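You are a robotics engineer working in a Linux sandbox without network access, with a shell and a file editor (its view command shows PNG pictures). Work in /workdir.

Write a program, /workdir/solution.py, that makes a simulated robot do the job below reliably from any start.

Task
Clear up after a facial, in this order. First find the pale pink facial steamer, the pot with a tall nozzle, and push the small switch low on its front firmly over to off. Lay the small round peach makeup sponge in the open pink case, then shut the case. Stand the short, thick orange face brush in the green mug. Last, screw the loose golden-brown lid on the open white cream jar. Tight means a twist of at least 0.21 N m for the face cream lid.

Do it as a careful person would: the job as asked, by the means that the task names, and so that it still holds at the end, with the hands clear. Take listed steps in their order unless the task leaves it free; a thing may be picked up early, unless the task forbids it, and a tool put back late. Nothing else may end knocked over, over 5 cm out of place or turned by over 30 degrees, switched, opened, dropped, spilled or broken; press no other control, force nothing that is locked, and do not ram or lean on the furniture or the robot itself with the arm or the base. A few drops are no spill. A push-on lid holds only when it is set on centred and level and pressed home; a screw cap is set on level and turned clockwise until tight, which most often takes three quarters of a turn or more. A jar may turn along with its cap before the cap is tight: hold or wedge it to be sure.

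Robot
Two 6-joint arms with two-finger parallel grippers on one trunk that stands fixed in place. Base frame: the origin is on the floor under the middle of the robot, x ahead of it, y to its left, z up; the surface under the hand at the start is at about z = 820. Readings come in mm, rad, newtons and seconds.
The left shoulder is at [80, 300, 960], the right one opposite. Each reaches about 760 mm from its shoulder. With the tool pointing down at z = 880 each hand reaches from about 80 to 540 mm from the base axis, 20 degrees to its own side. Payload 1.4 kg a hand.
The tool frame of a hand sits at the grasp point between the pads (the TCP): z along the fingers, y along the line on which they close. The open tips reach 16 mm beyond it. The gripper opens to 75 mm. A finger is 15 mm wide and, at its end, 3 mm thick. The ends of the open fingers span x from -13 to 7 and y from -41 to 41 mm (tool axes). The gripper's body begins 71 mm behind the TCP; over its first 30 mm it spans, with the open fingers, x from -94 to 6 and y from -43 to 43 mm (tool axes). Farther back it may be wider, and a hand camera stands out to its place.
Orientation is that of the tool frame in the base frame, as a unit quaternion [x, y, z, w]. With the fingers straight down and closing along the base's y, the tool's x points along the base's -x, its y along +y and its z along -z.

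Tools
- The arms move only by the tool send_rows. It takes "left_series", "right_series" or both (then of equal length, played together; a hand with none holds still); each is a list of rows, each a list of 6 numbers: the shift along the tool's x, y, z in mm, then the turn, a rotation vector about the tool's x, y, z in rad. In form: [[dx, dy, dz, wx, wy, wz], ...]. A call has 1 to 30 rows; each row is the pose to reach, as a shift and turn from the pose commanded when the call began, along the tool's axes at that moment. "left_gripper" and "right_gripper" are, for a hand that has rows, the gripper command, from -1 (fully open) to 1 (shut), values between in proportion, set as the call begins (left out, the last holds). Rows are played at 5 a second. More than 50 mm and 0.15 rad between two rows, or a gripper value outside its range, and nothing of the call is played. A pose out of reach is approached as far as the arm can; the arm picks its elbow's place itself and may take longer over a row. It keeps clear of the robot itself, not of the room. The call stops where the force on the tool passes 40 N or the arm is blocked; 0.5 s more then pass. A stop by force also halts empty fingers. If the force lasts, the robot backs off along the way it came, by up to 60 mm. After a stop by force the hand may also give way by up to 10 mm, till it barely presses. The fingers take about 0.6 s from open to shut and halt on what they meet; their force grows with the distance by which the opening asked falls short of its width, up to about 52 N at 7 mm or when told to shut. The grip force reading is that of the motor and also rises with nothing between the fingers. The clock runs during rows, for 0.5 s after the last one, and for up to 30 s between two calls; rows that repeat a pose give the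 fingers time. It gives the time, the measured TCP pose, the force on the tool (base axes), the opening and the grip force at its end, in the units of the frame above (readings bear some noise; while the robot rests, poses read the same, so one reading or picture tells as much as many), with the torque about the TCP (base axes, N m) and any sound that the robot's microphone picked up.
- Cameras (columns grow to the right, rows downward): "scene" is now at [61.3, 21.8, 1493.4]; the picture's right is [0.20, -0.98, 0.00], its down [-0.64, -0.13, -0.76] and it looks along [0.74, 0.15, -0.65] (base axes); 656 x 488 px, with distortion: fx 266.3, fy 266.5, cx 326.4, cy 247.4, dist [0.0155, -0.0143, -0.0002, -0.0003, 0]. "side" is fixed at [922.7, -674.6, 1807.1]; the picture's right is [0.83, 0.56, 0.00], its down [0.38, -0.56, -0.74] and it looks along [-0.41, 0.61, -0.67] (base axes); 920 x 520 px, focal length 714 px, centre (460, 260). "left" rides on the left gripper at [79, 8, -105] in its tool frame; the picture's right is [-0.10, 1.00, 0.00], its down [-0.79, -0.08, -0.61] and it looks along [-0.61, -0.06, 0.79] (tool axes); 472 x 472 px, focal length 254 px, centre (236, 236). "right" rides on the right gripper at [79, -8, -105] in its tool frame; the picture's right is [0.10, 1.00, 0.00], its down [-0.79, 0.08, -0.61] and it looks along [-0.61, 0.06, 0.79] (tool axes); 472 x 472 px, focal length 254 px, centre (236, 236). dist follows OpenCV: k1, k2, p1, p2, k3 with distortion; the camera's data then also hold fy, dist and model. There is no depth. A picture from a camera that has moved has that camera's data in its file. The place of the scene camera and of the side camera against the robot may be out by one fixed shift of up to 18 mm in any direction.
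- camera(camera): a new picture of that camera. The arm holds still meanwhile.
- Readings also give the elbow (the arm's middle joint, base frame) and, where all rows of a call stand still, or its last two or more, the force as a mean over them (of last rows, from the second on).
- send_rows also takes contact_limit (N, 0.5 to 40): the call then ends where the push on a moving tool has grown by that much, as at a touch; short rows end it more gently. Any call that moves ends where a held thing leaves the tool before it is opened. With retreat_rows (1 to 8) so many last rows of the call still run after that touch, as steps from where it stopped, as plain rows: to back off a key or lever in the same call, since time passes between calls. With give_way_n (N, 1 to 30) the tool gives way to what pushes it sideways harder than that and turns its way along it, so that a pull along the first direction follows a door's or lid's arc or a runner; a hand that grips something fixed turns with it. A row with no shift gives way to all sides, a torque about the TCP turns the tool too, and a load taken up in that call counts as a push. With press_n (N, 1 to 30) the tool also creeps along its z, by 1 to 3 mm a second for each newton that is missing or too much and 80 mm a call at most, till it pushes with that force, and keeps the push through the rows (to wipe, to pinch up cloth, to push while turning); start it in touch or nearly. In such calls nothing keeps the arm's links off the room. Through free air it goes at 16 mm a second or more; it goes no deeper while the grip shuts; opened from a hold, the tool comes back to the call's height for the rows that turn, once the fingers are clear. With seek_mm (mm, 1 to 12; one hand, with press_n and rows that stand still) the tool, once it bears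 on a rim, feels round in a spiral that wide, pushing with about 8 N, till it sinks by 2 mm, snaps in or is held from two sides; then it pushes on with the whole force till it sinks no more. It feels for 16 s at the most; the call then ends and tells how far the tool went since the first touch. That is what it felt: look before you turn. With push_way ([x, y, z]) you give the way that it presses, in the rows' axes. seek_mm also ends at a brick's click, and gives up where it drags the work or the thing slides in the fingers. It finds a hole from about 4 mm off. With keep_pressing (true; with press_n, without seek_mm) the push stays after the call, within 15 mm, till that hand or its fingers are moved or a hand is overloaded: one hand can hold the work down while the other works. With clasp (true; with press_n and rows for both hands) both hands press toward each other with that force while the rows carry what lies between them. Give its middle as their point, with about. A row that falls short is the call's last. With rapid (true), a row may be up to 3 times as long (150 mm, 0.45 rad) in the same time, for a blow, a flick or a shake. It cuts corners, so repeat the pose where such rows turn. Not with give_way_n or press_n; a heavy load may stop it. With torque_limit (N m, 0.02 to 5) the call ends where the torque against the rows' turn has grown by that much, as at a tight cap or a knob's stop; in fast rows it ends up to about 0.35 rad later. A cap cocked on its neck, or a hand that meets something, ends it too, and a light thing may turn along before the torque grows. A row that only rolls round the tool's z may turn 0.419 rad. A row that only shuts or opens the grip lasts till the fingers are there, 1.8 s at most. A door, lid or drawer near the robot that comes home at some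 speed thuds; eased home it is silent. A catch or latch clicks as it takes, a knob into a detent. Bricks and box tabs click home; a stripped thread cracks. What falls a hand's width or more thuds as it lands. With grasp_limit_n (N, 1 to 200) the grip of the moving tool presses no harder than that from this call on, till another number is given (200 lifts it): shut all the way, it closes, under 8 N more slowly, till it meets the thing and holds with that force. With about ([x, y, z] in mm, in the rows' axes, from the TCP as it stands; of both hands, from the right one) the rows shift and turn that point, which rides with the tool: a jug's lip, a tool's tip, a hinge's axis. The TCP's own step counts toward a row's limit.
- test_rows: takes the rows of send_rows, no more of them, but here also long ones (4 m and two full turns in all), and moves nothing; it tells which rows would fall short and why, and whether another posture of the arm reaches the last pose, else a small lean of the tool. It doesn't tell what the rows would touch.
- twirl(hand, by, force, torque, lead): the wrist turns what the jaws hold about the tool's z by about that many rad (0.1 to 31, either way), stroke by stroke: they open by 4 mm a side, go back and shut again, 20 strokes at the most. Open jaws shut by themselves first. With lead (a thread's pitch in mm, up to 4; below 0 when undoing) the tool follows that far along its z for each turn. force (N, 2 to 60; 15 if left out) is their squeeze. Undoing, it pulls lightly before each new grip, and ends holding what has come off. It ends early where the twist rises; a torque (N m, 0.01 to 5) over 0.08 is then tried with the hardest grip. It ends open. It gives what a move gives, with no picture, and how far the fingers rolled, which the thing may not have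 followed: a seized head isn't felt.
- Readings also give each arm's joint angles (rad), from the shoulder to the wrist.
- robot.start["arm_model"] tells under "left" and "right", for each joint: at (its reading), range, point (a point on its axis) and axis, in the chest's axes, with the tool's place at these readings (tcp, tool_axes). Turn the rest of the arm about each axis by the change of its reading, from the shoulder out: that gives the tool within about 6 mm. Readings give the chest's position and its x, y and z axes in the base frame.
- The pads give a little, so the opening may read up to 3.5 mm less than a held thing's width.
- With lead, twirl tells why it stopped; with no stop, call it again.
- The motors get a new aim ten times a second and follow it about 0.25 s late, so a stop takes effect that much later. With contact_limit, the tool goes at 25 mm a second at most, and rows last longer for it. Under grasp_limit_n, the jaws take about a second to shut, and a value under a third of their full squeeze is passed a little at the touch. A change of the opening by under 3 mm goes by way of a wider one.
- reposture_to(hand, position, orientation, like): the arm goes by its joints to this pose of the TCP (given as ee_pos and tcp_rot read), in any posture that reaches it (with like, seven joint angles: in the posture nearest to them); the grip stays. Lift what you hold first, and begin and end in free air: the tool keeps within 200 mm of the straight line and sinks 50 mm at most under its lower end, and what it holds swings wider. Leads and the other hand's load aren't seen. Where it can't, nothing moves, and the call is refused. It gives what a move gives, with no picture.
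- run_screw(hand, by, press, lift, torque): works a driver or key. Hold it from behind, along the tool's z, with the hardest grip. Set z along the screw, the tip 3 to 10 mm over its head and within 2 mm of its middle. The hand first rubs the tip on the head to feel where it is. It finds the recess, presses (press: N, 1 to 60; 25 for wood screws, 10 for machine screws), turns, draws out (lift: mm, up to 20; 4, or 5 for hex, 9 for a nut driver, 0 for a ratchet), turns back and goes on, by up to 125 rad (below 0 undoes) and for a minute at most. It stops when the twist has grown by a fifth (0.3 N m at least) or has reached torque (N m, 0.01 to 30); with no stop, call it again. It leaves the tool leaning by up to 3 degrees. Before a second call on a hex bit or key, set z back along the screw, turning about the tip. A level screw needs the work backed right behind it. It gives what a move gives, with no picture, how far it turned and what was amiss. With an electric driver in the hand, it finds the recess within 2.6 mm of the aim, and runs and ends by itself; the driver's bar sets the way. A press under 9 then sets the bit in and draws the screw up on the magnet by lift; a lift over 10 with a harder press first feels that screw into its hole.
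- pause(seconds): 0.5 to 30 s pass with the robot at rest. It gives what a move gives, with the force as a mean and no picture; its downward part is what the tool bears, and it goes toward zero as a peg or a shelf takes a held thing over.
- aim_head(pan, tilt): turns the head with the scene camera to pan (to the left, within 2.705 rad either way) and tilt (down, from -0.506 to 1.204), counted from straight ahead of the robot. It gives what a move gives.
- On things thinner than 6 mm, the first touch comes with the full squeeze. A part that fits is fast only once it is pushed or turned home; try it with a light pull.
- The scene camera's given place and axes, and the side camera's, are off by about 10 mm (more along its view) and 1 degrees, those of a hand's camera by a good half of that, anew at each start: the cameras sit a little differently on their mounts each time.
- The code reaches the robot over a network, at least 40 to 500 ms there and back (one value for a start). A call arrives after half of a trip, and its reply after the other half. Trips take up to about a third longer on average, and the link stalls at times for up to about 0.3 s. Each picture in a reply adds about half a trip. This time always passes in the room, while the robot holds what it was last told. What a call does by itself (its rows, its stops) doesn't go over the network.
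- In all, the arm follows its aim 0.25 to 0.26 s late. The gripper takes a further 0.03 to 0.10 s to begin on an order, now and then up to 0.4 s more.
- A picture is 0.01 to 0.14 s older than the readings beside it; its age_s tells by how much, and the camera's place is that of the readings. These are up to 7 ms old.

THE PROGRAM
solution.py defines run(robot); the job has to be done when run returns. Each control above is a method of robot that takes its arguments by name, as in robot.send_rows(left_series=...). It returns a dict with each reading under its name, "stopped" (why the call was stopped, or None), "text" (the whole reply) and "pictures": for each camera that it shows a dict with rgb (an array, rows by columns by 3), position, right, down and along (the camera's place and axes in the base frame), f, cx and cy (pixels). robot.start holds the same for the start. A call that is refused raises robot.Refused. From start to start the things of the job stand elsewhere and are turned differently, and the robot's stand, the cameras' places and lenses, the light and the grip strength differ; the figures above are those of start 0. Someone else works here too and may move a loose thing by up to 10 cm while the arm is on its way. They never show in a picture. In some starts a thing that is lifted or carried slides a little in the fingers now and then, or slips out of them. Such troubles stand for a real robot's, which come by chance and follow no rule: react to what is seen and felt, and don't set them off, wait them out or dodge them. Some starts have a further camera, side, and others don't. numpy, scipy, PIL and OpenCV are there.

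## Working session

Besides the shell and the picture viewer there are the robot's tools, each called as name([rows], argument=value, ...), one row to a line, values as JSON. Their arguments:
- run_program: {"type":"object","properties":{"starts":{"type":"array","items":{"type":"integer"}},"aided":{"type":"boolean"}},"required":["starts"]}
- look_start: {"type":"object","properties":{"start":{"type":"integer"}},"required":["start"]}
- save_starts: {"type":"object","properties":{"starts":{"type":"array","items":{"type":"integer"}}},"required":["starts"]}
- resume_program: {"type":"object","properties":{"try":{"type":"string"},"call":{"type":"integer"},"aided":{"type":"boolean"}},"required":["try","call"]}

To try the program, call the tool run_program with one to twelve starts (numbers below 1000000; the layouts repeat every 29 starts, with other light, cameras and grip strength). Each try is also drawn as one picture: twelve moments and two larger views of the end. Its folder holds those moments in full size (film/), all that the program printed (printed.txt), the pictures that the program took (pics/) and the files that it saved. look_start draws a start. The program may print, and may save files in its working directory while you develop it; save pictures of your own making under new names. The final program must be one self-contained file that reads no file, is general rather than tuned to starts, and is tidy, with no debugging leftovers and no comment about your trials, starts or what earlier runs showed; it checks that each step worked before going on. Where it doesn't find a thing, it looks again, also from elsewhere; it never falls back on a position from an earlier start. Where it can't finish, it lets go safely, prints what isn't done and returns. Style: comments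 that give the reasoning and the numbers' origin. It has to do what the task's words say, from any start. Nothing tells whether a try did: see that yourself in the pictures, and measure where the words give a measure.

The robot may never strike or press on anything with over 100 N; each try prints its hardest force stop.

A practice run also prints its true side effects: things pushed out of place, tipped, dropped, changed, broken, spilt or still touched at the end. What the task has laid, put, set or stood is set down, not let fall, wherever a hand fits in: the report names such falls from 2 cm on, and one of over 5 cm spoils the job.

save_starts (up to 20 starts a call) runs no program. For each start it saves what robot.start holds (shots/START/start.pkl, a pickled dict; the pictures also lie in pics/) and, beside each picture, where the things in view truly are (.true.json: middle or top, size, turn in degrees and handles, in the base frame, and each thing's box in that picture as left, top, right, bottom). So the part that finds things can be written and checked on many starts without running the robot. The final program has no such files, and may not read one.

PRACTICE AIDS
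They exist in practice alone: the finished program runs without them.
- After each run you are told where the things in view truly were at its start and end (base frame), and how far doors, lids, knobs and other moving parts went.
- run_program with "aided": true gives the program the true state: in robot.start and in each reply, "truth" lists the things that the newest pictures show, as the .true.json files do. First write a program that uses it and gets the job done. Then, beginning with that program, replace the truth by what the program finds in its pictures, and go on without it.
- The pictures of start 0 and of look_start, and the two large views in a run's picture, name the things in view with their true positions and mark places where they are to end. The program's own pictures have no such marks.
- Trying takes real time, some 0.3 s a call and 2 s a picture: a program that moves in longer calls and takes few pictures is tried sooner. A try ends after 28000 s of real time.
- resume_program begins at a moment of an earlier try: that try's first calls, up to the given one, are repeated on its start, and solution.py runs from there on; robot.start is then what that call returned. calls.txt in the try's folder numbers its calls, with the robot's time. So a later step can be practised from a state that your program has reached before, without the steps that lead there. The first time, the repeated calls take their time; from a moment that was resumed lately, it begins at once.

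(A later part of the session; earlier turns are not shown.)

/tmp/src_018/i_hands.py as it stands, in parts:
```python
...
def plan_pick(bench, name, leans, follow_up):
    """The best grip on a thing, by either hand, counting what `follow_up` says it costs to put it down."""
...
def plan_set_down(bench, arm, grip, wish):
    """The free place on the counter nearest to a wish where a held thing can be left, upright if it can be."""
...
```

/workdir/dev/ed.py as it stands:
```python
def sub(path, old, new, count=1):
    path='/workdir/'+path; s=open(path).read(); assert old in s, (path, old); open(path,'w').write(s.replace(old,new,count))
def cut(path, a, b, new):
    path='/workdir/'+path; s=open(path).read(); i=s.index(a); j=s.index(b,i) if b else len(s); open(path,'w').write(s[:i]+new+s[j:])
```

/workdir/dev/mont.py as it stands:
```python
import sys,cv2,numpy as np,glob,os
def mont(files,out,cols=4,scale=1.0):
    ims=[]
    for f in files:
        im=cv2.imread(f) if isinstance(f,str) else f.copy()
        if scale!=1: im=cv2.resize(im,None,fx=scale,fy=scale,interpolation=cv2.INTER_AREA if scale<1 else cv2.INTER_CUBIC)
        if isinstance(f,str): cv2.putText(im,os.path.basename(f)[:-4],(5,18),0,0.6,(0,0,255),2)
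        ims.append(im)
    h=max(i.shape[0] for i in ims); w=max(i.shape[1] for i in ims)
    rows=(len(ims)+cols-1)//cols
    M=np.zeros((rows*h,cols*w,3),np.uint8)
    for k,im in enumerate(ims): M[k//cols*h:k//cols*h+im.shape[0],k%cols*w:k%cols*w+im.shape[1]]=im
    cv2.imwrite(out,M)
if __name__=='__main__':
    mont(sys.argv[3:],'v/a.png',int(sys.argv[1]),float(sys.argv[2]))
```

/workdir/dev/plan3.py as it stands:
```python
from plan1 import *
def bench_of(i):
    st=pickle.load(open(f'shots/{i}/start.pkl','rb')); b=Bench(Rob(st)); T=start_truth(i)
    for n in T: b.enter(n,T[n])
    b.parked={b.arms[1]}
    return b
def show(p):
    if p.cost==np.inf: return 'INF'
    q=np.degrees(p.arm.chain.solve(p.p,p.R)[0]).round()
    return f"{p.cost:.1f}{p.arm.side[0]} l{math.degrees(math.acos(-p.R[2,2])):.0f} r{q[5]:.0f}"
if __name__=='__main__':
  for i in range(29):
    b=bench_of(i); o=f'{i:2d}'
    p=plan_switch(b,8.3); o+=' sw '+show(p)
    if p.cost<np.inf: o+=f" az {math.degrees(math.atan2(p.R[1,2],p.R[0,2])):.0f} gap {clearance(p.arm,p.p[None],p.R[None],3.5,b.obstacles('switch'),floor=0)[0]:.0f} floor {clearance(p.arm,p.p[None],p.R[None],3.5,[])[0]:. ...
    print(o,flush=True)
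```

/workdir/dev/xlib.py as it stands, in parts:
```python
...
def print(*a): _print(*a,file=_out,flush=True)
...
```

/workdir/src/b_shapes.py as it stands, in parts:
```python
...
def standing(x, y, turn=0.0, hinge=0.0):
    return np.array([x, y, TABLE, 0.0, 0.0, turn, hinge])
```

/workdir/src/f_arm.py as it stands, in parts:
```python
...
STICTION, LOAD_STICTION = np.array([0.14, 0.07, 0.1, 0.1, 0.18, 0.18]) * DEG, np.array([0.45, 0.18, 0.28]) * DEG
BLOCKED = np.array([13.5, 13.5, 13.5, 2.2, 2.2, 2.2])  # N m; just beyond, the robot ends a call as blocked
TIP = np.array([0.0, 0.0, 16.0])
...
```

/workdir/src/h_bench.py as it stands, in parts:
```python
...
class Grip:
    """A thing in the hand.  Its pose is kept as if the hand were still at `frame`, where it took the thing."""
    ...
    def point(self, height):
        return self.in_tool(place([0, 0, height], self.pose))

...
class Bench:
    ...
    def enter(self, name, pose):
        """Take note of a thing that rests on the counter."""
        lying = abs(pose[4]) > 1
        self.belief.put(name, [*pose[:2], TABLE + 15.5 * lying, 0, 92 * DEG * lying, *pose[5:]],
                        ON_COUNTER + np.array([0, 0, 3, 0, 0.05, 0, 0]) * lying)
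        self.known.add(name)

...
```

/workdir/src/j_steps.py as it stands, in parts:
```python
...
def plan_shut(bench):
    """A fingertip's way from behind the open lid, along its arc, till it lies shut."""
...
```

run_program(starts=[9,11,15,20], aided=true)

```text
start 9: the program ran to its end; ended at 452 s after 205 calls; force stops 0; side effects: cab jar1 was pushed out of place; cab jar1/cap is still touched; picture: runs/021_start9/film.png
truly, at the start (base frame, mm): steamer switch middle [726.0, 165.0, 836.0], turned to 9.0 degrees (shut -9.0, open 9.0); makeup sponge middle [610.0, 30.0, 834.0]; travel soap case top [373.0, -110.0, 823.0], turned -97.0 degrees; travel soap case lid middle [413.0, -115.0, 892.0], turned to 100.0 degrees (shut 0.0, open 140.0); silicone face brush middle [542.0, 327.0, 879.0], turned -180.0 degrees; mint mug top [453.0, 549.0, 824.0], turned -144.0 degrees; face cream jar middle [465.0, 213.0, 843.0], turned 151.0 degrees; electric toothbrush middle [419.0, -380.0, 840.0], turned -90.0 degrees; mouthwash bottle middle [450.0, -450.0, 904.0], turned -90.0 degrees; mouthwash cap middle [450.0, -450.0, 982.0], turned -90.0 degrees; travel soap case middle [373.0, -110.0, 838.0], turned -97.0 degrees; electric toothbrush middle [429.0, -495.0, 840.0], turned -90.0 degrees; face cream lid middle [470.0, 90.0, 826.0], turned -90.0 degrees; tooth mug middle [440.0, 540.0, 869.0], turned -144.0 degrees; nail polish cap middle [650.0, -200.0, 858.0], turned -90.0 degrees; folded glasses middle [650.0, 420.0, 841.0], turned -85.0 degrees
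truly, at the end (base frame, mm): steamer switch middle [726.0, 165.0, 836.0], turned to 9.0 degrees (shut -9.0, open 9.0); makeup sponge middle [610.0, 30.0, 834.0]; travel soap case top [373.0, -110.0, 823.0], turned -97.0 degrees; travel soap case lid middle [413.0, -115.0, 892.0], turned to 100.0 degrees (shut 0.0, open 140.0); silicone face brush middle [593.0, 267.0, 834.0], turned -136.0 degrees; mint mug top [453.0, 549.0, 824.0], turned -144.0 degrees; face cream jar middle [113.0, 567.0, 999.0], turned -38.0 degrees; face cream lid middle [114.0, 566.0, 1020.0], turned -76.0 degrees; mouthwash cap middle [450.0, -450.0, 982.0], turned -90.0 degrees; travel soap case middle [373.0, -110.0, 838.0], turned -97.0 degrees; electric toothbrush middle [419.0, -380.0, 840.0], turned -90.0 degrees; mouthwash bottle middle [450.0, -450.0, 904.0], turned -90.0 degrees; nail polish cap middle [650.0, -200.0, 858.0], turned -90.0 degrees; nail polish bottle middle [650.0, -200.0, 837.0], turned -90.0 degrees; electric toothbrush middle [429.0, -495.0, 840.0], turned -90.0 degrees; wax pot middle [690.0, -372.0, 864.0], turned -110.0 degrees
truly, parts that move: steamer switch turns from -9 (shut) to 9 (open) degrees: 9 at the start, 9 to 9 on the way, 9 at the end; travel soap case lid turns from 0 (shut) to 140 (open) degrees: 100 at the start, 100 to 100 on the way, 100 at the end; hand soap pump slides from 0 (shut) to 12 (open) mm: -0 at the start, -0 to -0 on the way, -0 at the end; left bench drawer slides from 0 (shut) to 400 (open) mm: 0 at the start, 0 to 0 on the way, 0 at the end; UV start key slides from 0 (shut) to 3 (open) mm: -0 at the start, -0 to -0 on the way, -0 at the end; middle bench drawer slides from 0 (shut) to 400 (open) mm: 0 at the start, 0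 to 0 on the way, 0 at the end; steamer nozzle turns from 0 (shut) to 45 (open) degrees: -0 at the start, -0 to -0 on the way, -0 at the end; UV steriliser lid turns from 0 (shut) to 100 (open) degrees: -0 at the start, -0 to -0 on the way, -0 at the end
! 89 stopped in row 6 (left hand): the arm was blocked;
! 119 the lid is not where it was expected
! 147 the lid is not where it was expected
! 175 the lid is not where it was expected
! 203 the lid is not where it was expected
Not done: screw the lid tight on the jar.  Stopped because the lid is not where it was expected.

start 11: the program ran to its end; ended at 187 s after 108 calls; force stops 0; side effects: none; picture: runs/021_start11/film.png
truly, at the start (base frame, mm): steamer switch middle [676.0, 165.0, 836.0], turned to 9.0 degrees (shut -9.0, open 9.0); makeup sponge middle [560.0, 30.0, 834.0]; travel soap case top [371.0, -161.0, 823.0], turned 51.0 degrees; travel soap case lid middle [339.0, -136.0, 892.0], turned to 100.0 degrees (shut 0.0, open 140.0); silicone face brush middle [468.0, 337.0, 879.0], turned -132.0 degrees; mint mug top [453.0, 460.0, 824.0], turned 131.0 degrees; face cream jar middle [533.0, 227.0, 843.0], turned 148.0 degrees; electric toothbrush middle [369.0, -380.0, 840.0], turned -90.0 degrees; mouthwash bottle middle [400.0, -450.0, 904.0], turned -90.0 degrees; travel soap case middle [371.0, -161.0, 838.0], turned 51.0 degrees; mouthwash cap middle [400.0, -450.0, 982.0], turned -90.0 degrees; electric toothbrush middle [379.0, -495.0, 840.0], turned -90.0 degrees; tooth mug middle [443.0, 472.0, 869.0], turned 131.0 degrees; nail polish cap middle [600.0, -200.0, 858.0], turned -90.0 degrees; nail polish bottle middle [600.0, -200.0, 837.0], turned -90.0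 degrees; face cream lid middle [420.0, 90.0, 826.0], turned -90.0 degrees
truly, at the end (base frame, mm): steamer switch middle [676.0, 165.0, 836.0], turned to 9.0 degrees (shut -9.0, open 9.0); makeup sponge middle [560.0, 30.0, 834.0]; travel soap case top [371.0, -161.0, 823.0], turned 51.0 degrees; travel soap case lid middle [339.0, -136.0, 892.0], turned to 100.0 degrees (shut 0.0, open 140.0); silicone face brush middle [468.0, 337.0, 879.0], turned -132.0 degrees; mint mug top [453.0, 460.0, 824.0], turned 131.0 degrees; face cream jar middle [531.0, 230.0, 843.0], turned 122.0 degrees; face cream lid middle [531.0, 230.0, 864.0], turned 153.0 degrees; folded glasses middle [600.0, 420.0, 841.0], turned -85.0 degrees; comb middle [715.0, 310.0, 822.0], turned -82.0 degrees; tooth mug middle [443.0, 472.0, 869.0], turned 131.0 degrees; facial steamer middle [764.0, 160.0, 927.0], turned -90.0 degrees; UV start key middle [792.0, 305.0, 865.0], slid to -0.0 (shut 0.0, open 3.0); jade bangle middle [705.0, 440.0, 825.0], turned -90.0 degrees; left bench drawer middle [510.0, 396.0, 669.0], slid to 0.0 (shut 0.0, open 400.0); mouthwash cap middle [400.0, -450.0, 982.0], turned -90.0 degrees
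truly, parts that move: steamer switch turns from -9 (shut) to 9 (open) degrees: 9 at the start, 9 to 9 on the way, 9 at the end; travel soap case lid turns from 0 (shut) to 140 (open) degrees: 100 at the start, 100 to 100 on the way, 100 at the end; hand soap pump slides from 0 (shut) to 12 (open) mm: -0 at the start, -0 to -0 on the way, -0 at the end; left bench drawer slides from 0 (shut) to 400 (open) mm: 0 at the start, 0 to 0 on the way, 0 at the end; UV start key slides from 0 (shut) to 3 (open) mm: -0 at the start, -0 to -0 on the way, -0 at the end; steamer nozzle turns from 0 (shut) to 45 (open) degrees: -0 at the start, -0 to -0 on the way, -0 at the end; middle bench drawer slides from 0 (shut) to 400 (open) mm: 0 at the start, 0 to 0 on the way, 0 at the end
All done.

start 15: the program ran to its end; ended at 206 s after 104 calls; force stops 0; side effects: none; picture: runs/021_start15/film.png
truly, at the start (base frame, mm): steamer switch middle [726.0, 215.0, 836.0], turned to 9.0 degrees (shut -9.0, open 9.0); makeup sponge middle [610.0, 80.0, 834.0]; travel soap case top [445.0, -91.0, 823.0], turned -79.0 degrees; travel soap case lid middle [485.0, -83.0, 892.0], turned to 100.0 degrees (shut 0.0, open 140.0); silicone face brush middle [429.0, 401.0, 879.0], turned 69.0 degrees; mint mug top [451.0, 554.0, 824.0], turned 94.0 degrees; face cream jar middle [613.0, 222.0, 843.0], turned 106.0 degrees; electric toothbrush middle [419.0, -330.0, 840.0], turned -90.0 degrees; mouthwash bottle middle [450.0, -400.0, 904.0], turned -90.0 degrees; mouthwash cap middle [450.0, -400.0, 982.0], turned -90.0 degrees; electric toothbrush middle [429.0, -445.0, 840.0], turned -90.0 degrees; face cream lid middle [470.0, 140.0, 826.0], turned -90.0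 degrees; travel soap case middle [445.0, -91.0, 838.0], turned -79.0 degrees; hand soap bottle middle [520.0, -500.0, 886.0], turned -90.0 degrees; hand soap pump middle [509.0, -500.0, 975.0], slid to -0.0 (shut 0.0, open 12.0); tooth mug middle [450.0, 570.0, 869.0], turned 94.0 degrees
truly, at the end (base frame, mm): steamer switch middle [726.0, 215.0, 836.0], turned to 9.0 degrees (shut -9.0, open 9.0); makeup sponge middle [610.0, 80.0, 834.0]; travel soap case top [445.0, -91.0, 823.0], turned -79.0 degrees; travel soap case lid middle [485.0, -83.0, 892.0], turned to 100.0 degrees (shut 0.0, open 140.0); silicone face brush middle [429.0, 401.0, 879.0], turned 69.0 degrees; mint mug top [451.0, 554.0, 824.0], turned 94.0 degrees; face cream jar middle [609.0, 223.0, 843.0], turned 77.0 degrees; face cream lid middle [609.0, 223.0, 864.0], turned 110.0 degrees; comb middle [765.0, 360.0, 822.0], turned -82.0 degrees; facial steamer middle [814.0, 210.0, 927.0], turned -90.0 degrees; folded glasses middle [650.0, 470.0, 841.0], turned -85.0 degrees; UV start key middle [842.0, 355.0, 865.0], slid to -0.0 (shut 0.0, open 3.0); steamer nozzle middle [856.0, 210.0, 1056.0], turned to -0.0 degrees (shut 0.0, open 45.0); gel nail tip middle [740.0, -57.0, 849.0], turned -90.0 degrees; left bench drawer middle [560.0, 446.0, 669.0], slid to 0.0 (shut 0.0, open 400.0); gel nail tip middle [740.0, -76.0, 849.0], turned -90.0 degrees
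truly, parts that move: steamer switch turns from -9 (shut) to 9 (open) degrees: 9 at the start, 9 to 9 on the way, 9 at the end; travel soap case lid turns from 0 (shut) to 140 (open) degrees: 100 at the start, 100 to 100 on the way, 100 at the end; hand soap pump slides from 0 (shut) to 12 (open) mm: -0 at the start, -0 to -0 on the way, -0 at the end; left bench drawer slides from 0 (shut) to 400 (open) mm: 0 at the start, 0 to 0 on the way, 0 at the end; steamer nozzle turns from 0 (shut) to 45 (open) degrees: -0 at the start, -0 to -0 on the way, -0 at the end; UV start key slides from 0 (shut) to 3 (open) mm: -0 at the start, -0 to -0 on the way, -0 at the end; middle bench drawer slides from 0 (shut) to 400 (open) mm: 0 at the start, 0 to 0 on the way, 0 at the end
All done.

start 20: the program ran to its end; ended at 414 s after 196 calls; force stops 0; side effects: cab jar1 is still touched; cab jar1/cap is still touched; picture: runs/021_start20/film.png
truly, at the start (base frame, mm): steamer switch middle [726.0, 165.0, 836.0], turned to 9.0 degrees (shut -9.0, open 9.0); makeup sponge middle [610.0, 30.0, 834.0]; travel soap case top [436.0, -146.0, 823.0], turned 149.0 degrees; travel soap case lid middle [415.0, -181.0, 892.0], turned to 100.0 degrees (shut 0.0, open 140.0); silicone face brush middle [473.0, 306.0, 879.0], turned -63.0 degrees; mint mug top [459.0, 448.0, 824.0], turned -14.0 degrees; face cream jar middle [599.0, 156.0, 843.0], turned 158.0 degrees; electric toothbrush middle [419.0, -380.0, 840.0], turned -90.0 degrees; tooth mug middle [474.0, 444.0, 869.0], turned -14.0 degrees; mouthwash bottle middle [450.0, -450.0, 904.0], turned -90.0 degrees; travel soap case middle [436.0, -146.0, 838.0], turned 149.0 degrees; mouthwash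 cap middle [450.0, -450.0, 982.0], turned -90.0 degrees; electric toothbrush middle [429.0, -495.0, 840.0], turned -90.0 degrees; face cream lid middle [470.0, 90.0, 826.0], turned -90.0 degrees; nail polish cap middle [650.0, -200.0, 858.0], turned -90.0 degrees; folded glasses middle [650.0, 420.0, 841.0], turned -85.0 degrees
truly, at the end (base frame, mm): steamer switch middle [726.0, 165.0, 836.0], turned to 9.0 degrees (shut -9.0, open 9.0); makeup sponge middle [610.0, 30.0, 834.0]; travel soap case top [436.0, -146.0, 823.0], turned 149.0 degrees; travel soap case lid middle [415.0, -181.0, 892.0], turned to 100.0 degrees (shut 0.0, open 140.0); silicone face brush middle [530.0, 361.0, 834.0], turned -45.0 degrees; mint mug top [459.0, 448.0, 824.0], turned -14.0 degrees; face cream jar middle [433.0, 1.0, 843.0], turned -177.0 degrees; face cream lid middle [433.0, 1.0, 864.0], turned 171.0 degrees; travel soap case middle [436.0, -146.0, 838.0], turned 149.0 degrees; middle bench drawer middle [560.0, -151.0, 669.0], slid to 0.0 (shut 0.0, open 400.0); nail polish cap middle [650.0, -200.0, 858.0], turned -90.0 degrees; nail polish bottle middle [650.0, -200.0, 837.0], turned -90.0 degrees; gel nail tip middle [740.0, -107.0, 849.0], turned -90.0 degrees; gel nail tip middle [740.0, -126.0, 849.0], turned -90.0 degrees; gel nail tip middle [740.0, -145.0, 849.0], turned -90.0 degrees; nail tip stand middle [740.0, -145.0, 833.0], turned -90.0 degrees
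truly, parts that move: steamer switch turns from -9 (shut) to 9 (open) degrees: 9 at the start, 9 to 9 on the way, 9 at the end; travel soap case lid turns from 0 (shut) to 140 (open) degrees: 100 at the start, 100 to 100 on the way, 100 at the end; hand soap pump slides from 0 (shut) to 12 (open) mm: -0 at the start, -0 to -0 on the way, -0 at the end; left bench drawer slides from 0 (shut) to 400 (open) mm: 0 at the start, 0 to 0 on the way, 0 at the end; steamer nozzle turns from 0 (shut) to 45 (open) degrees: -0 at the start, -0 to -0 on the way, -0 at the end; UV start key slides from 0 (shut) to 3 (open) mm: -0 at the start, -0 to -0 on the way, -0 at the end; middle bench drawer slides from 0 (shut) to 400 (open) mm: 0 at the start, 0 to 0 on the way, 0 at the end
! 89 stopped in row 1 (left hand): the arm was blocked;
! 115 the lid is not where it was expected
! 141 the lid is not where it was expected
! 167 the lid is not where it was expected
! 193 the lid is not where it was expected
Not done: screw the lid tight on the jar.  Stopped because the lid is not where it was expected.
```

```bash
cd /workdir && for s in 9 20 11 15; do echo "-- $s"; grep -h " lid [0-9]\|STOPPED\|tighten" runs/021_start$s/out.txt | cut -c1-260 | head -22; done; sed -n '/#89 /,/#125/p' runs/021_start9/out.txt | cut -c1-200 | head -50
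```

```text
-- 9
#44 lid 10.0 [442.6 211.6 855.8] F [ 2.6 -0.5  9.6] Tz -0.01 w 60.1 gap [-0.1, -2.7, 1.83, 1.62, 0.17, 0.07] [(474, 211, 866, -70, 0), (474, 212, 843, 150, 0)] 140
#45 lid 14.0 [440.  211.3 854.4] F [ 3.  -0.9 12.3] Tz 0.14 w 60.1 gap [-0.19, -3.36, 2.56, 2.87, -0.74, -0.12] [(472, 211, 865, -169, 1), (473, 211, 844, 148, 1)] 43
#46 lid 0.0 [442.2 212.  857.6] F [-5.   1.4 -1.7] Tz -0.02 w 60.1 gap [-0.02, -0.13, -0.24, -0.13, 0.25, -0.3] [(472, 211, 865, -170, 1), (473, 211, 844, 148, 1)] 42
#81 lid 37.5 [409.3 204.5 845.4] F [ 3.2 -0.4 29.5] Tz -0.04 w 60.1 gap [0.17, -8.07, 6.07, 5.96, -0.52, 0.13] [(444, 206, 865, -169, 0), (444, 206, 843, 148, 0)] 43
#82 lid 37.5 [409.6 204.4 844.2] F [ 5.8 -1.1 35.9] Tz -0.06 w 60.1 gap [0.2, -9.18, 7.18, 4.0, -0.59, 0.12] [(444, 206, 865, -169, 0), (444, 206, 843, 148, 0)] 43
#83 lid 37.5 [409.2 204.2 844.1] F [ 4.6 -1.3 34.9] Tz 0.12 w 60.1 gap [-0.0, -9.15, 6.99, 4.49, -1.28, -0.69] [(444, 206, 864, 177, 0), (444, 206, 843, 148, 0)] 29
#84 lid 37.5 [408.9 203.8 843.5] F [ 0.3 -0.  34.6] Tz 0.11 w 60.1 gap [-0.08, -9.63, 6.72, 4.77, -1.43, -0.34] [(444, 206, 864, 162, 0), (444, 206, 843, 148, 0)] 14
#85 lid 37.5 [408.7 203.7 843.5] F [ 2.6 -0.3 35. ] Tz 0.14 w 60.1 gap [-0.14, -9.69, 6.76, 4.76, -1.72, -0.38] [(444, 206, 864, 147, 0), (444, 206, 843, 148, 0)] 359
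#86 lid 37.5 [408.6 204.  843.2] F [-0.4 -0.1 34.5] Tz 0.18 w 60.1 gap [-0.21, -9.67, 6.76, 4.79, -1.96, -0.24] [(444, 206, 864, 132, 0), (444, 206, 843, 147, 0)] 345
#87 lid 37.5 [408.7 203.9 843. ] F [-1.9  0.2 34.2] Tz 0.37 w 60.1 gap [-0.22, -9.64, 6.82, 4.91, -2.17, -1.45] [(443, 206, 864, 118, 0), (443, 206, 843, 147, 0)] 331
#88 lid 37.5 [408.  204.6 843.2] F [-0.9 -0.4 34.1] Tz 0.45 w 60.1 gap [-0.16, -9.71, 6.52, 4.67, -2.11, -1.55] [(442, 207, 864, 104, 0), (442, 207, 843, 138, 0)] 326
#89 send_rows STOPPED stopped in row 6 (left hand): the arm was blocked; the commanded pose is now the measured one {}
!!!!! #89 Trouble('stopped in row 6 (left hand): the arm was blocked; the commanded pose is now the measured one') ['screw_lid', 'g', 'tighten', 'twist', '_play2', 'play', 'send']
-- 20
#45 lid 10.0 [592.6 154.5 855. ] F [-0.6  0.2  8.8] Tz -0.05 w 59.8 gap [0.06, -3.82, 2.25, 5.52, -1.55, 0.2] [(607, 157, 866, -41, 0), (607, 157, 843, 157, 0)] 162
#46 lid 14.0 [593.1 156.5 853.3] F [-0.8 -0.9 13.7] Tz 0.1 w 59.8 gap [-0.02, -5.85, 2.71, 6.14, 4.05, -1.11] [(607, 157, 865, -129, 0), (607, 157, 843, 156, 0)] 75
#47 lid 0.0 [593.8 154.8 858.9] F [0.7 0.  0.7] Tz 0.01 w 59.8 gap [-0.11, 0.27, 0.69, -0.56, 0.81, -0.31] [(605, 157, 865, -130, 0), (605, 157, 843, 155, 0)] 75
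#80 lid 37.5 [409.6 204.6 847.5] F [ 3.3 -1.1 31.9] Tz 0.02 w 58.4 gap [0.07, -8.48, 5.88, 2.78, 0.69, -0.08] [(425, 205, 865, -130, 0), (425, 205, 843, 155, 0)] 75
#81 lid 37.5 [410.1 204.6 846.6] F [ 1.4 -0.7 37.4] Tz 0.0 w 58.4 gap [0.04, -9.43, 6.76, 1.24, 0.69, -0.04] [(425, 205, 865, -130, 0), (425, 205, 843, 155, 0)] 75
#82 lid 37.5 [409.4 203.  846.3] F [ 2.6 -0.6 37.5] Tz 0.1 w 58.1 gap [-0.18, -9.63, 6.62, 1.17, 0.47, -0.93] [(425, 205, 864, -145, 0), (425, 205, 843, 155, 0)] 60
#83 lid 37.5 [409.1 202.9 846. ] F [-0.3  0.3 36.8] Tz 0.11 w 58.1 gap [-0.34, -9.65, 6.6, 1.39, 0.28, -0.78] [(425, 205, 864, -160, 0), (425, 205, 843, 155, 0)] 45
#84 lid 37.5 [409.1 202.6 845.6] F [ 0.7  0.9 37.5] Tz 0.11 w 58.1 gap [-0.42, -9.7, 6.52, 1.73, -0.12, -1.01] [(425, 205, 864, -174, 0), (425, 205, 843, 155, 0)] 31
#85 lid 37.5 [409.2 202.6 845.4] F [-1.1  1.2 36.4] Tz 0.09 w 58.1 gap [-0.53, -9.54, 6.53, 1.46, -0.37, -0.89] [(425, 205, 864, 170, 0), (425, 205, 843, 155, 0)] 15
#86 lid 37.5 [409.1 202.9 845.2] F [-1.   0.6 36.2] Tz 0.2 w 58.1 gap [-0.48, -9.65, 6.35, 1.67, -1.04, -1.48] [(425, 205, 864, 156, 0), (425, 205, 843, 154, 0)] 2
#87 lid 37.5 [409.2 202.4 845.2] F [ 1.7  0.1 36.9] Tz 0.33 w 58.1 gap [-0.54, -9.57, 6.52, 1.64, -1.11, -2.46] [(424, 204, 864, 142, 0), (424, 204, 843, 152, 0)] 350
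#88 lid 37.5 [406.4 201.3 844.6] F [-2.9 -0.3 37. ] Tz 0.36 w 58.1 gap [-0.41, -10.11, 6.38, 1.19, -0.81, -2.2] [(422, 202, 864, 127, 0), (422, 202, 843, 139, 0)] 348
#89 send_rows STOPPED stopped in row 1 (left hand): the arm was blocked; the commanded pose is now the measured one {}
!!!!! #89 Trouble('stopped in row 1 (left hand): the arm was blocked; the commanded pose is now the measured one') ['screw_lid', 'g', 'tighten', 'twist', '_play2', 'play', 'send']
-- 11
#40 lid 10.0 [531.3 236.5 856.9] F [ 4.5 -2.  11.1] Tz 0.0 w 60.2 gap [0.11, -3.33, 1.83, 1.33, -0.84, 0.01] [(537, 232, 866, 0, 1), (537, 232, 844, 149, 1)] 211
#41 lid 14.0 [529.5 236.6 854.1] F [-3.8  0.4 12.9] Tz 0.1 w 60.2 gap [0.11, -4.95, 2.55, 3.98, 0.93, -0.96] [(537, 232, 865, -89, 0), (537, 232, 843, 148, 0)] 123
#42 lid 0.0 [531.1 234.7 857.3] F [-1.4 -0.1 -0.7] Tz 0.03 w 60.2 gap [0.16, 0.12, 0.19, -0.14, 0.55, -0.67] [(537, 232, 865, -90, 0), (537, 232, 843, 148, 0)] 122
#69 lid 37.5 [422.  236.3 849.2] F [ 2.4 -0.5 33.3] Tz -0.01 w 59.5 gap [0.09, -8.31, 6.22, 0.81, 0.8, -0.07] [(430, 232, 865, -89, 0), (430, 232, 843, 148, 0)] 123
#70 lid 37.5 [422.1 236.2 848.7] F [ 3.3 -0.5 37.9] Tz 0.01 w 59.5 gap [0.14, -9.24, 6.85, -0.5, 0.7, -0.22] [(430, 232, 865, -89, 0), (430, 232, 843, 148, 0)] 123
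#71 lid 37.5 [421.6 235.3 848.4] F [-1.7  0.8 36.6] Tz 0.08 w 59.5 gap [-0.11, -9.29, 6.79, -0.71, 0.35, -0.78] [(430, 232, 864, -104, 0), (430, 232, 843, 148, 0)] 108
#72 lid 37.5 [421.5 234.9 848.3] F [ 1.6  0.4 37.8] Tz 0.13 w 59.5 gap [-0.17, -9.53, 6.47, -0.12, -0.07, -1.02] [(430, 232, 864, -118, 0), (430, 232, 843, 148, 0)] 94
#73 lid 37.5 [421.5 234.8 848. ] F [ 0.9  0.6 38.3] Tz 0.09 w 59.5 gap [-0.24, -9.41, 6.59, -0.27, -0.51, -1.06] [(430, 232, 864, -133, 0), (430, 232, 843, 147, 0)] 80
#74 lid 37.5 [421.6 234.6 847.8] F [ 1.6  0.8 37.9] Tz 0.07 w 59.5 gap [-0.3, -9.51, 6.47, -0.16, -0.93, -1.23] [(430, 232, 864, -148, 0), (430, 232, 843, 147, 0)] 65
#75 lid 37.5 [421.5 234.4 847.9] F [ 2.6  0.9 38. ] Tz 0.17 w 59.5 gap [-0.42, -9.58, 6.4, -0.12, -1.14, -1.78] [(430, 232, 864, -162, 0), (430, 232, 843, 147, 0)] 51
#76 lid 37.5 [421.4 233.4 847.9] F [ 1.1 -0.2 37.6] Tz 0.2 w 59.5 gap [-0.36, -9.24, 6.88, -0.6, -1.25, -2.22] [(429, 231, 864, -177, 0), (430, 231, 843, 143, 0)] 40
#77 lid 0.0 [425.8 233.  857.7] F [-2.   0.  -0.1] Tz 0.03 w 59.5 gap [-0.1, -0.07, -0.2, 0.41, 0.82, -0.92] [(430, 230, 864, -178, 0), (430, 230, 843, 141, 0)] 41
#90 lid 37.5 [421.  235.3 847.5] F [ 0.1 -0.8 32.8] Tz 0.01 w 59.1 gap [0.08, -8.65, 5.48, 1.46, 0.88, -0.08] [(430, 231, 864, -178, 0), (430, 231, 843, 141, 0)] 41
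#91 lid 37.5 [421.2 235.1 847.1] F [ 1.7 -0.5 38.1] Tz 0.01 w 59.1 gap [0.11, -9.3, 6.75, -0.55, 0.88, -0.1] [(430, 231, 864, -178, 0), (430, 231, 843, 141, 0)] 41
#92 lid 37.5 [420.4 234.1 846.9] F [ 0.2 -0.7 38.5] Tz 0.38 w 59.1 gap [-0.09, -9.39, 6.63, -0.84, 0.04, -2.52] [(429, 232, 864, 169, 0), (429, 232, 843, 138, 0)] 31
#93 lid 37.5 [420.7 235.  846.9] F [ 0.   0.3 37.4] Tz 0.34 w 59.1 gap [-0.34, -9.41, 6.64, -0.53, -0.51, -2.95] [(429, 233, 864, 155, 0), (429, 233, 843, 125, 0)] 30
#94 lid 0.0 [425.3 235.1 857.3] F [-1.2  0.4  0.1] Tz 0.08 w 59.1 gap [-0.22, -0.3, -0.48, 0.41, -0.08, -0.72] [(430, 234, 864, 153, 0), (430, 234, 843, 122, 0)] 31
    tighten -> 0.31000000000000005
-- 15
#42 lid 10.0 [611.  228.1 855. ] F [ 0.1 -0.2  9.6] Tz 0.01 w 57.7 gap [0.05, -3.45, 2.84, 4.61, -1.39, 0.14] [(621, 225, 866, -41, 0), (621, 225, 843, 106, 0)] 213
#43 lid 14.0 [611.2 231.8 853.6] F [-6.3 -0.8 13.1] Tz 0.11 w 57.7 gap [0.09, -5.99, 2.53, 5.81, 3.55, -1.25] [(620, 225, 865, -129, 0), (621, 225, 843, 106, 0)] 125
#44 lid 0.0 [611.4 228.2 859. ] F [-1.8  0.   0. ] Tz 0.06 w 57.7 gap [0.11, 0.05, 0.39, -0.54, -0.04, -0.56] [(618, 225, 865, -130, 0), (618, 225, 843, 105, 0)] 125
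#76 lid 37.5 [425.9 269.2 848.1] F [ 2.4 -0.4 32.1] Tz 0.0 w 60.1 gap [0.04, -8.45, 5.97, 1.14, 1.6, -0.42] [(436, 262, 865, -130, 0), (436, 262, 843, 105, 0)] 125
#77 lid 37.5 [426.2 269.6 847.6] F [ 4.  -0.7 37.8] Tz -0.02 w 60.1 gap [-0.0, -9.27, 6.91, -0.48, 1.6, -0.27] [(436, 262, 865, -130, 0), (436, 262, 843, 105, 0)] 125
#78 lid 37.5 [426.  268.3 847.3] F [ 1.7  0.  37.5] Tz 0.08 w 60.1 gap [0.04, -9.33, 6.87, -0.27, 0.67, -1.03] [(436, 262, 864, -144, 0), (436, 262, 843, 105, 0)] 111
#79 lid 37.5 [426.1 268.5 847. ] F [ 2.3 -0.3 37.3] Tz 0.05 w 60.1 gap [-0.08, -9.35, 6.86, -0.2, 0.22, -1.04] [(436, 262, 864, -159, 0), (436, 262, 843, 105, 0)] 96
#80 lid 37.5 [425.9 268.3 847. ] F [ 2.6 -0.9 38.1] Tz 0.06 w 60.1 gap [-0.17, -9.52, 6.66, -0.01, -0.02, -0.74] [(436, 262, 864, -175, 0), (436, 262, 843, 105, 0)] 80
#81 lid 37.5 [426.  268.1 846.8] F [ 0.2 -0.1 36.9] Tz 0.07 w 60.1 gap [-0.09, -9.36, 6.86, -0.16, -0.51, -0.54] [(436, 262, 864, 170, 0), (436, 262, 843, 105, 0)] 65
#82 lid 37.5 [426.1 267.8 846.5] F [ 1.  -0.6 36. ] Tz 0.18 w 60.1 gap [-0.08, -9.3, 6.93, -0.06, -0.82, -1.36] [(436, 262, 864, 156, 0), (436, 262, 843, 104, 0)] 52
#83 lid 37.5 [425.9 267.6 846.3] F [ 1.4 -1.2 36.9] Tz 0.31 w 60.1 gap [-0.13, -9.32, 6.92, 0.04, -0.75, -2.07] [(436, 262, 864, 142, 0), (436, 262, 843, 103, 0)] 39
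#84 lid 37.5 [425.4 267.5 846.2] F [ 1.  -1.3 37.6] Tz 0.37 w 60.1 gap [0.11, -9.36, 6.89, 0.05, -0.38, -2.62] [(436, 262, 864, 128, 0), (436, 262, 843, 95, 0)] 33
#85 lid 37.5 [424.8 268.6 846.3] F [-0.5 -1.9 37.1] Tz 0.41 w 60.1 gap [0.14, -9.49, 6.72, -0.02, -0.16, -2.27] [(435, 261, 864, 112, 0), (435, 261, 843, 80, 0)] 32
#86 lid 0.0 [427.5 267.9 857.7] F [-6.  -0.1 -2.1] Tz 0.08 w 60.1 gap [-0.0, -0.06, -0.15, -0.51, 0.05, -0.31] [(433, 262, 864, 110, 1), (433, 262, 844, 77, 1)] 33
    tighten -> 0.33999999999999997
#89 send_rows STOPPED stopped in row 6 (left hand): the arm was blocked; the commanded pose is now the measured one {}
!!!!! #89 Trouble('stopped in row 6 (left hand): the arm was blocked; the commanded pose is now the measured one') ['screw_lid', 'g', 'tighten', 'twist', '_play2', 'play', 'send']
#89 travel left [422.2 211.8 888. ] q [-14.  65.  80. -25.   0.  -1.] lean 10
#91 lid None [419.4 207.4 857.4] F [-4.   0.1  1.8] Tz -0.06 w 60.1 gap [0.47, 0.52, -1.16, -0.07, 1.42, 0.96] [(447, 206, 865, -176, 2), (446, 206, 844, -138, 2)] 322
#92 lid None [419.2 207.2 853.3] F [-1.6 -1.8 20.1] Tz -0.08 w 60.1 gap [0.8, -3.2, 1.92, -6.4, 1.93, 0.78] [(446, 205, 864, -175, 1), (446, 205, 844, -137, 1)] 322
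#93 lid None [418.9 207.5 851.8] F [-4.3 -1.8 24.2] Tz 0.01 w 60.1 gap [1.17, -4.44, 2.44, -6.13, 1.73, 0.1] [(446, 206, 864, -175, 1), (446, 205, 844, -137, 1)] 322
    capped -> False
#94 travel left [ 360.1  299.9 1030. ] q [ 0. 84. 73. -0. -0. -0.] lean 12
#97 look scene  brush:0.83/1.00/0.1 case:0.98/0.93/0.3 mug:0.96/0.90/0.3 sponge:0.94/1.00/0.1 switch:0.79/0.87/0.3 lid:- jar:-
#99 look scene  brush:0.85/1.00/0.6 case:0.98/0.92/0.9 mug:0.97/0.92/0.4 sponge:0.95/1.00/0.6 switch:0.79/0.87/0.7 lid:- jar:-
#99 travel left [ 453.2  214.5 1007.9] q [-12.  69.  60. -11.  -0.  -0.] lean 20
#102 look left () lid:0.97/1.00 brush:0.96/0.99/0.3 sponge:0.86/0.97/0.2 lid:- jar:-
    held [-1.4 -0.  11.6] [-9.6  0.7] w 60.1
#102 travel left [ 414.2  401.2 1007.9] q [ 16.  78.  70. -13.  -0.  -0.] lean 20
#104 look left () lid:0.98/1.00 brush:0.93/1.00/0.3 mug:0.98/0.86/0.8 switch:0.90/0.87/0.2 lid:- jar:-
    held [-1.4 -0.1 11.6] [-9.7  0.6] w 60.1
#104 travel left [561.4 216.4 993.2] q [ -9.  53.  41. -18.  -0.  -0.] lean 30
#106 look left () lid:0.98/1.00 sponge:0.98/1.00/0.1 lid:- jar:-
    held [-1.4 -0.1 11.6] [-9.5  0.6] w 60.1
#106 travel left [417.4  56.3 993.2] q [-34.  73.  70. -27.  -0.  -0.] lean 30
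#108 look left () lid:0.98/1.00 case:0.98/0.91/0.6 sponge:0.96/1.00/0.3 switch:0.92/0.89/0.2 lid:- jar:-
    held [-1.1 -0.  11.1] [-9.6  0.7] w 60.1
#108 travel left [ 334.4  219.3 1007.9] q [-16.  96.  90. -14.  -0.  -0.] lean 20
#110 look left () lid:0.97/1.00 brush:- brush:- case:0.98/0.78/0.1 sponge:0.83/0.92/0.1 switch:0.77/0.76/0.3 lid:- jar:-
    held [-1.2 -0.1 11.2] [-9.7  0.6] w 60.1
#110 travel left [521.6 382.4 993.2] q [ 10.  64.  58. -24.  -0.  -0.] lean 30
#112 look left () lid:0.98/1.00 brush:- brush:- switch:0.93/0.79/0.2 lid:- jar:-
    held [-1.3 -0.1 11.4] [-9.3  0.5] w 60.1
#112 travel left [509.2  35.3 973.2] q [-28.  62.  64. -42.  -2.  28.] lean 40
#114 look left () lid:0.98/0.99 sponge:0.93/0.79/0.3 switch:0.92/0.88/0.2 lid:- jar:-
    held [-1.2 -0.  11.3] [-9.4  0.7] w 60.1
#114 travel right [ 413.5 -215.9 1007.9] q [ 13.  79.  72. -13.   0.   0.] lean 20
#114 travel left [ 360.1  299.9 1030. ] q [ 0. 84. 73. -0. -0. -0.] lean 12
    MOVED ['case']
#119 look right () case:0.98/0.92/18.5 sponge:0.86/0.89/4.8 switch:- lid:- jar:-
!!!!! #119 Lost('the lid is not where it was expected') ['screw_lid', 'need']
    capped -> False
#122 travel right [ 360.1 -300.1 1030. ] q [-0. 84. 73. -0.  0.  0.] lean 12
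#125 look scene  brush:- brush:- case:0.98/0.92/12.3 mug:0.97/0.93/4.7 sponge:0.94/1.00/8.1 switch:0.83/0.86/8.6 lid:- jar:-
```

```bash
cd /workdir
python3 - <<'P'
import sys; sys.path.insert(0,'dev')
from ed import *
sub('src/f_arm.py','BLOCKED = np.array([13.5, 13.5, 13.5, 2.2, 2.2, 2.2])  # N m; just beyond, the robot ends a call as blocked',
 'BLOCKED = np.array([12.7, 12.7, 12.7, 2.1, 2.1, 2.1])  # N m; at a tenth more the robot ends a call as blocked')
P
cat dev/plan1.py | head -30; cat dev/lib.py | head -60; ls runs/021_start9/pics | head -5; python3 dev/mont.py 2 0.8 runs/021_start9/pics/*scene.png 2>&1 | tail -1; ls runs/021_start9/pics/*scene.png
```

```text
from lib import *
class Rob:
    def __init__(s,start): s.start=start
def setup(i):
    st=pickle.load(open(f'shots/{i}/start.pkl','rb')); B=Belief(); return {h:Arm(Rob(st),h,B) for h in('left','right')},start_truth(i)
def obst(T,skip=()): return [s for n in T if n not in skip for s in solids(n,T[n])]
if __name__=='__main__':
  for i in range(29):
    arms,T=setup(i); out=f'{i:2d} '
    # switch
    az,le,ro=(a*DEG for a in grid(np.arange(-45,46,7.5),np.arange(35,71,4),np.r_[-115:-59:8,60:116:8]))
    R=tool_axes(az,le,ro); tip=place([-5,0,10.5],T['switch']); p=tip-R@[0,0,16]; best=[]
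    for h,a in arms.items():
        k=np.flatnonzero(a.reaches(p+[4,0,0],R))
        if not len(k): continue
        g=clearance(a,p[k],R[k],0,obst(T,('switch',)),floor=TABLE-4); c=strain(a,p[k],R[k])+cramped(g,5,16)+3*(1-R[k,0,2])+2*abs(R[k,2,0]); j=c.argmin()
        best.append((c[j],h,np.degrees([az[k[j]],le[k[j]],ro[k[j]]]).round(),g[j].round(),a.chain.solve(p[k[j]],R[k[j]])[1].round()))
    b=min(best,key=lambda b:b[0]) if best else None
    out+=f'sw {b[0]:.1f} {b[1][0]} {b[2]} gap {b[3]} spare {b[4]}' if b else 'sw none'
    # sponge
    best=[]; c0=middle('sponge',T['sponge']); Rp,lp,tp=orientations(np.arange(0,56,5),(0,)); Rq,lq,tq=orientations(np.arange(-40,56,5),(-24,-12,0,12,24)); t0=time.time()
    for h,a in arms.items():
        p=c0+[0,0,1]-Rp@[0,0,9]; k=np.flatnonzero(a.reaches(p,Rp)&a.reaches(p+[0,0,40]-Rp@[0,0,20],Rp))
        if not len(k): continue
        c=strain(a,p[k],Rp[k])+cramped(clearance(a,p[k],Rp[k],70,obst(T,('sponge',))),1,4)+3*abs(tp[k])
        for fall in (2,10,18):
          cq=place([0,0,3+14+fall],T['case']); q=cq+[0,0,1]-Rq@[0,0,9]; m=np.flatnonzero(a.reaches(q,Rq)&a.reaches(q+[0,0,40]-Rq@[0,0,20],Rq))
          if not len(m): continue
          g=clearance(a,q[m],Rq[m],58,obst(T,('sponge',))); d=strain(a,q[m],Rq[m])+cramped(g,1.5,7)+fall/10
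          tilt=np.arccos(np.clip(Rp[k][:,2]@Rq[m][:,2].T,-1,1)); tot=c[:,None]+d[None]+(tilt/(20*DEG))**2
import pickle,sys,glob,json,time,os
sys.path.insert(0,'/workdir/dev'); sys.path.insert(0,'/workdir')
from mont import mont
for _f in sorted(glob.glob('/workdir/src/[a-y]_*.py')): exec(compile(open(_f).read(),_f,'exec'))
np.set_printoptions(suppress=True,precision=2,linewidth=200)
def poses_of(T):
    """true poses from a list of truth entries"""
    D={}
    for t in T: D[t['name']+('_top' if 'top' in t else '')]=t
    P={}
    for k,n in(('makeup sponge','sponge'),('silicone face brush','brush'),('face cream lid','lid'),('face cream jar','jar')):
        if k in D: P[n]=standing(*D[k]['centre'][:2])
    if 'tooth mug' in D: t=D['tooth mug']; P['mug']=standing(*(np.array(t['centre'])-17.5*heading(t['yaw']*DEG))[:2],t['yaw']*DEG)
    if 'mint mug_top' in D: P['mug']=standing(*D['mint mug_top']['top'][:2],D['mint mug_top']['yaw']*DEG)
    if 'travel soap case lid' in D:
        t=D['travel soap case lid']; ax=np.array(t['axis']); yaw=math.atan2(-ax[1],-ax[0])
        c=np.array(t['pivot'])-34*heading(yaw+math.pi/2); P['case']=standing(c[0],c[1],yaw,t['now']*DEG)
    for k in('travel soap case','travel soap case_top'):
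        if k in D and 'case' in P: t=D[k]; P['case'][:2]=t.get('centre',t.get('top'))[:2]
    if 'steamer switch' in D:
        t=D['steamer switch']; P['switch']=standing(*t['pivot'][:2],0,t['now']*DEG)
    return P
def start_truth(i):
    T=[]
    for j in (i%29,i%29+29):
        for f in glob.glob(f'/workdir/shots/{j}/pics/*.true.json'): T+=json.load(open(f))['things']
    P=poses_of(T); P.setdefault('mug',standing(450,520)); P.setdefault('lid',standing(P['sponge'][0]-140,P['sponge'][1]+60))
    return P
def draw(view,items,scale=2,box=None):
    im=cv2.resize(view.rgb[...,::-1].astype(np.uint8),None,fx=scale,fy=scale,interpolation=cv2.INTER_CUBIC)
    for s in items:
        if s is None: continue
        for h in hulls(view,s.name,s.pose): cv2.polylines(im,[(((h+.5)*scale-.5)*16).astype(np.int32)],True,(255,0,0),1,cv2.LINE_AA,4)
        if hasattr(s,'pixels') and scale>2:
            for p,w in zip(s.pixels,s.weight):
                if w>.3: cv2.circle(im,tuple((((p+.5)*scale-.5)*16).astype(int).tolist()),16,(0,0,255),-1,cv2.LINE_AA,4)
    if box is not None: im=im[max(0,int(box[1]*scale)):int(box[3]*scale),max(0,int(box[0]*scale)):int(box[2]*scale)]
    return im
def crop(view,s,out=380,pad=10):
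    r=np.vstack(hulls(view,s.name,s.pose)); c=(r.min(0)+r.max(0))/2; h=(r.max(0)-r.min(0)).max()/2+pad; k=out/(2*h)
    M=np.float32([[k,0,out/2-k*c[0]],[0,k,out/2-k*c[1]]])
    im=cv2.warpAffine(view.rgb[...,::-1].astype(np.uint8),M,(out,out),flags=cv2.INTER_CUBIC)
    f=lambda p:((np.asarray(p)-c)*k+out/2)*16
    for hh in hulls(view,s.name,s.pose): cv2.polylines(im,[f(hh).astype(np.int32)],True,(255,0,0),1,cv2.LINE_AA,4)
    if hasattr(s,'pixels'):
        for p,w in zip(s.pixels,s.weight):
            if w>.3: cv2.circle(im,tuple(f(p).astype(int).tolist()),20,(0,0,255),-1,cv2.LINE_AA,4)
    return im
class Fake:
    def __init__(s,name,pose): s.name=name; s.pose=pose
000_left.json
000_left.png
000_right.json
000_right.png
000_scene.json
runs/021_start9/pics/000_scene.png
runs/021_start9/pics/011_scene.png
runs/021_start9/pics/122_scene.png
runs/021_start9/pics/124_scene.png
runs/021_start9/pics/155_scene.png
runs/021_start9/pics/157_scene.png
runs/021_start9/pics/187_scene.png
runs/021_start9/pics/189_scene.png
runs/021_start9/pics/217_scene.png
runs/021_start9/pics/219_scene.png
```

```bash
cd /workdir && python3 dev/mont.py 2 0.9 runs/021_start9/pics/011_scene.png runs/021_start11/pics/01*_scene.png $(ls runs/020_start1/pics/*_scene.png | sed -n 2p) $(ls runs/020_start8/pics/*_scene.png | sed -n 2p); cat > dev/plan4.py <<'P'
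from plan3 import *
for i in (map(int,sys.argv[1:]) if sys.argv[1:] else range(29)):
    b=bench_of(i); b.known.discard('switch') if False else None; t=time.time()
    o=f"{i:2d} case {b['case'][:2].round()} {math.degrees(b['case'][5]):.0f}"
    leans=np.arange(0,56,5); w=np.array([430,0.])
    p=plan_pick(b,'sponge',leans,plan_sponge_drop); o+=' direct '+show(p)
    if p.cost>3:
        p=plan_pick(b,'sponge',leans,lambda *a: plan_set_down(*a,w)); o+=' relay '+show(p)
        if p.cost<np.inf:
            g=Grip('sponge',b['sponge'],(p.p,p.R)); q=plan_set_down(b,p.arm,g,w); at=q.p+q.R@g.point(0); b.enter('sponge',standing(*at[:2]))
            p=plan_pick(b,'sponge',leans,plan_sponge_drop); o+=f' at {at[:2].round()} then '+show(p)
    b.known.discard('sponge'); o+=' shut '+show(plan_shut(b))
    print(o,f'{time.time()-t:.0f}s',flush=True)
P
cd dev && cd .. && PYTHONPATH=dev python3 dev/plan4.py
```

```text
Traceback (most recent call last):
  File "/workdir/dev/plan4.py", line 1, in <module>
    from plan3 import *
  File "/workdir/dev/plan3.py", line 1, in <module>
    from plan1 import *
  File "/workdir/dev/plan1.py", line 1, in <module>
    from lib import *
  File "/workdir/dev/lib.py", line 3, in <module>
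    from mont import mont
  File "/workdir/dev/mont.py", line 1, in <module>
    import sys,cv2,numpy as np,glob,os
ModuleNotFoundError: No module named 'cv2'
```

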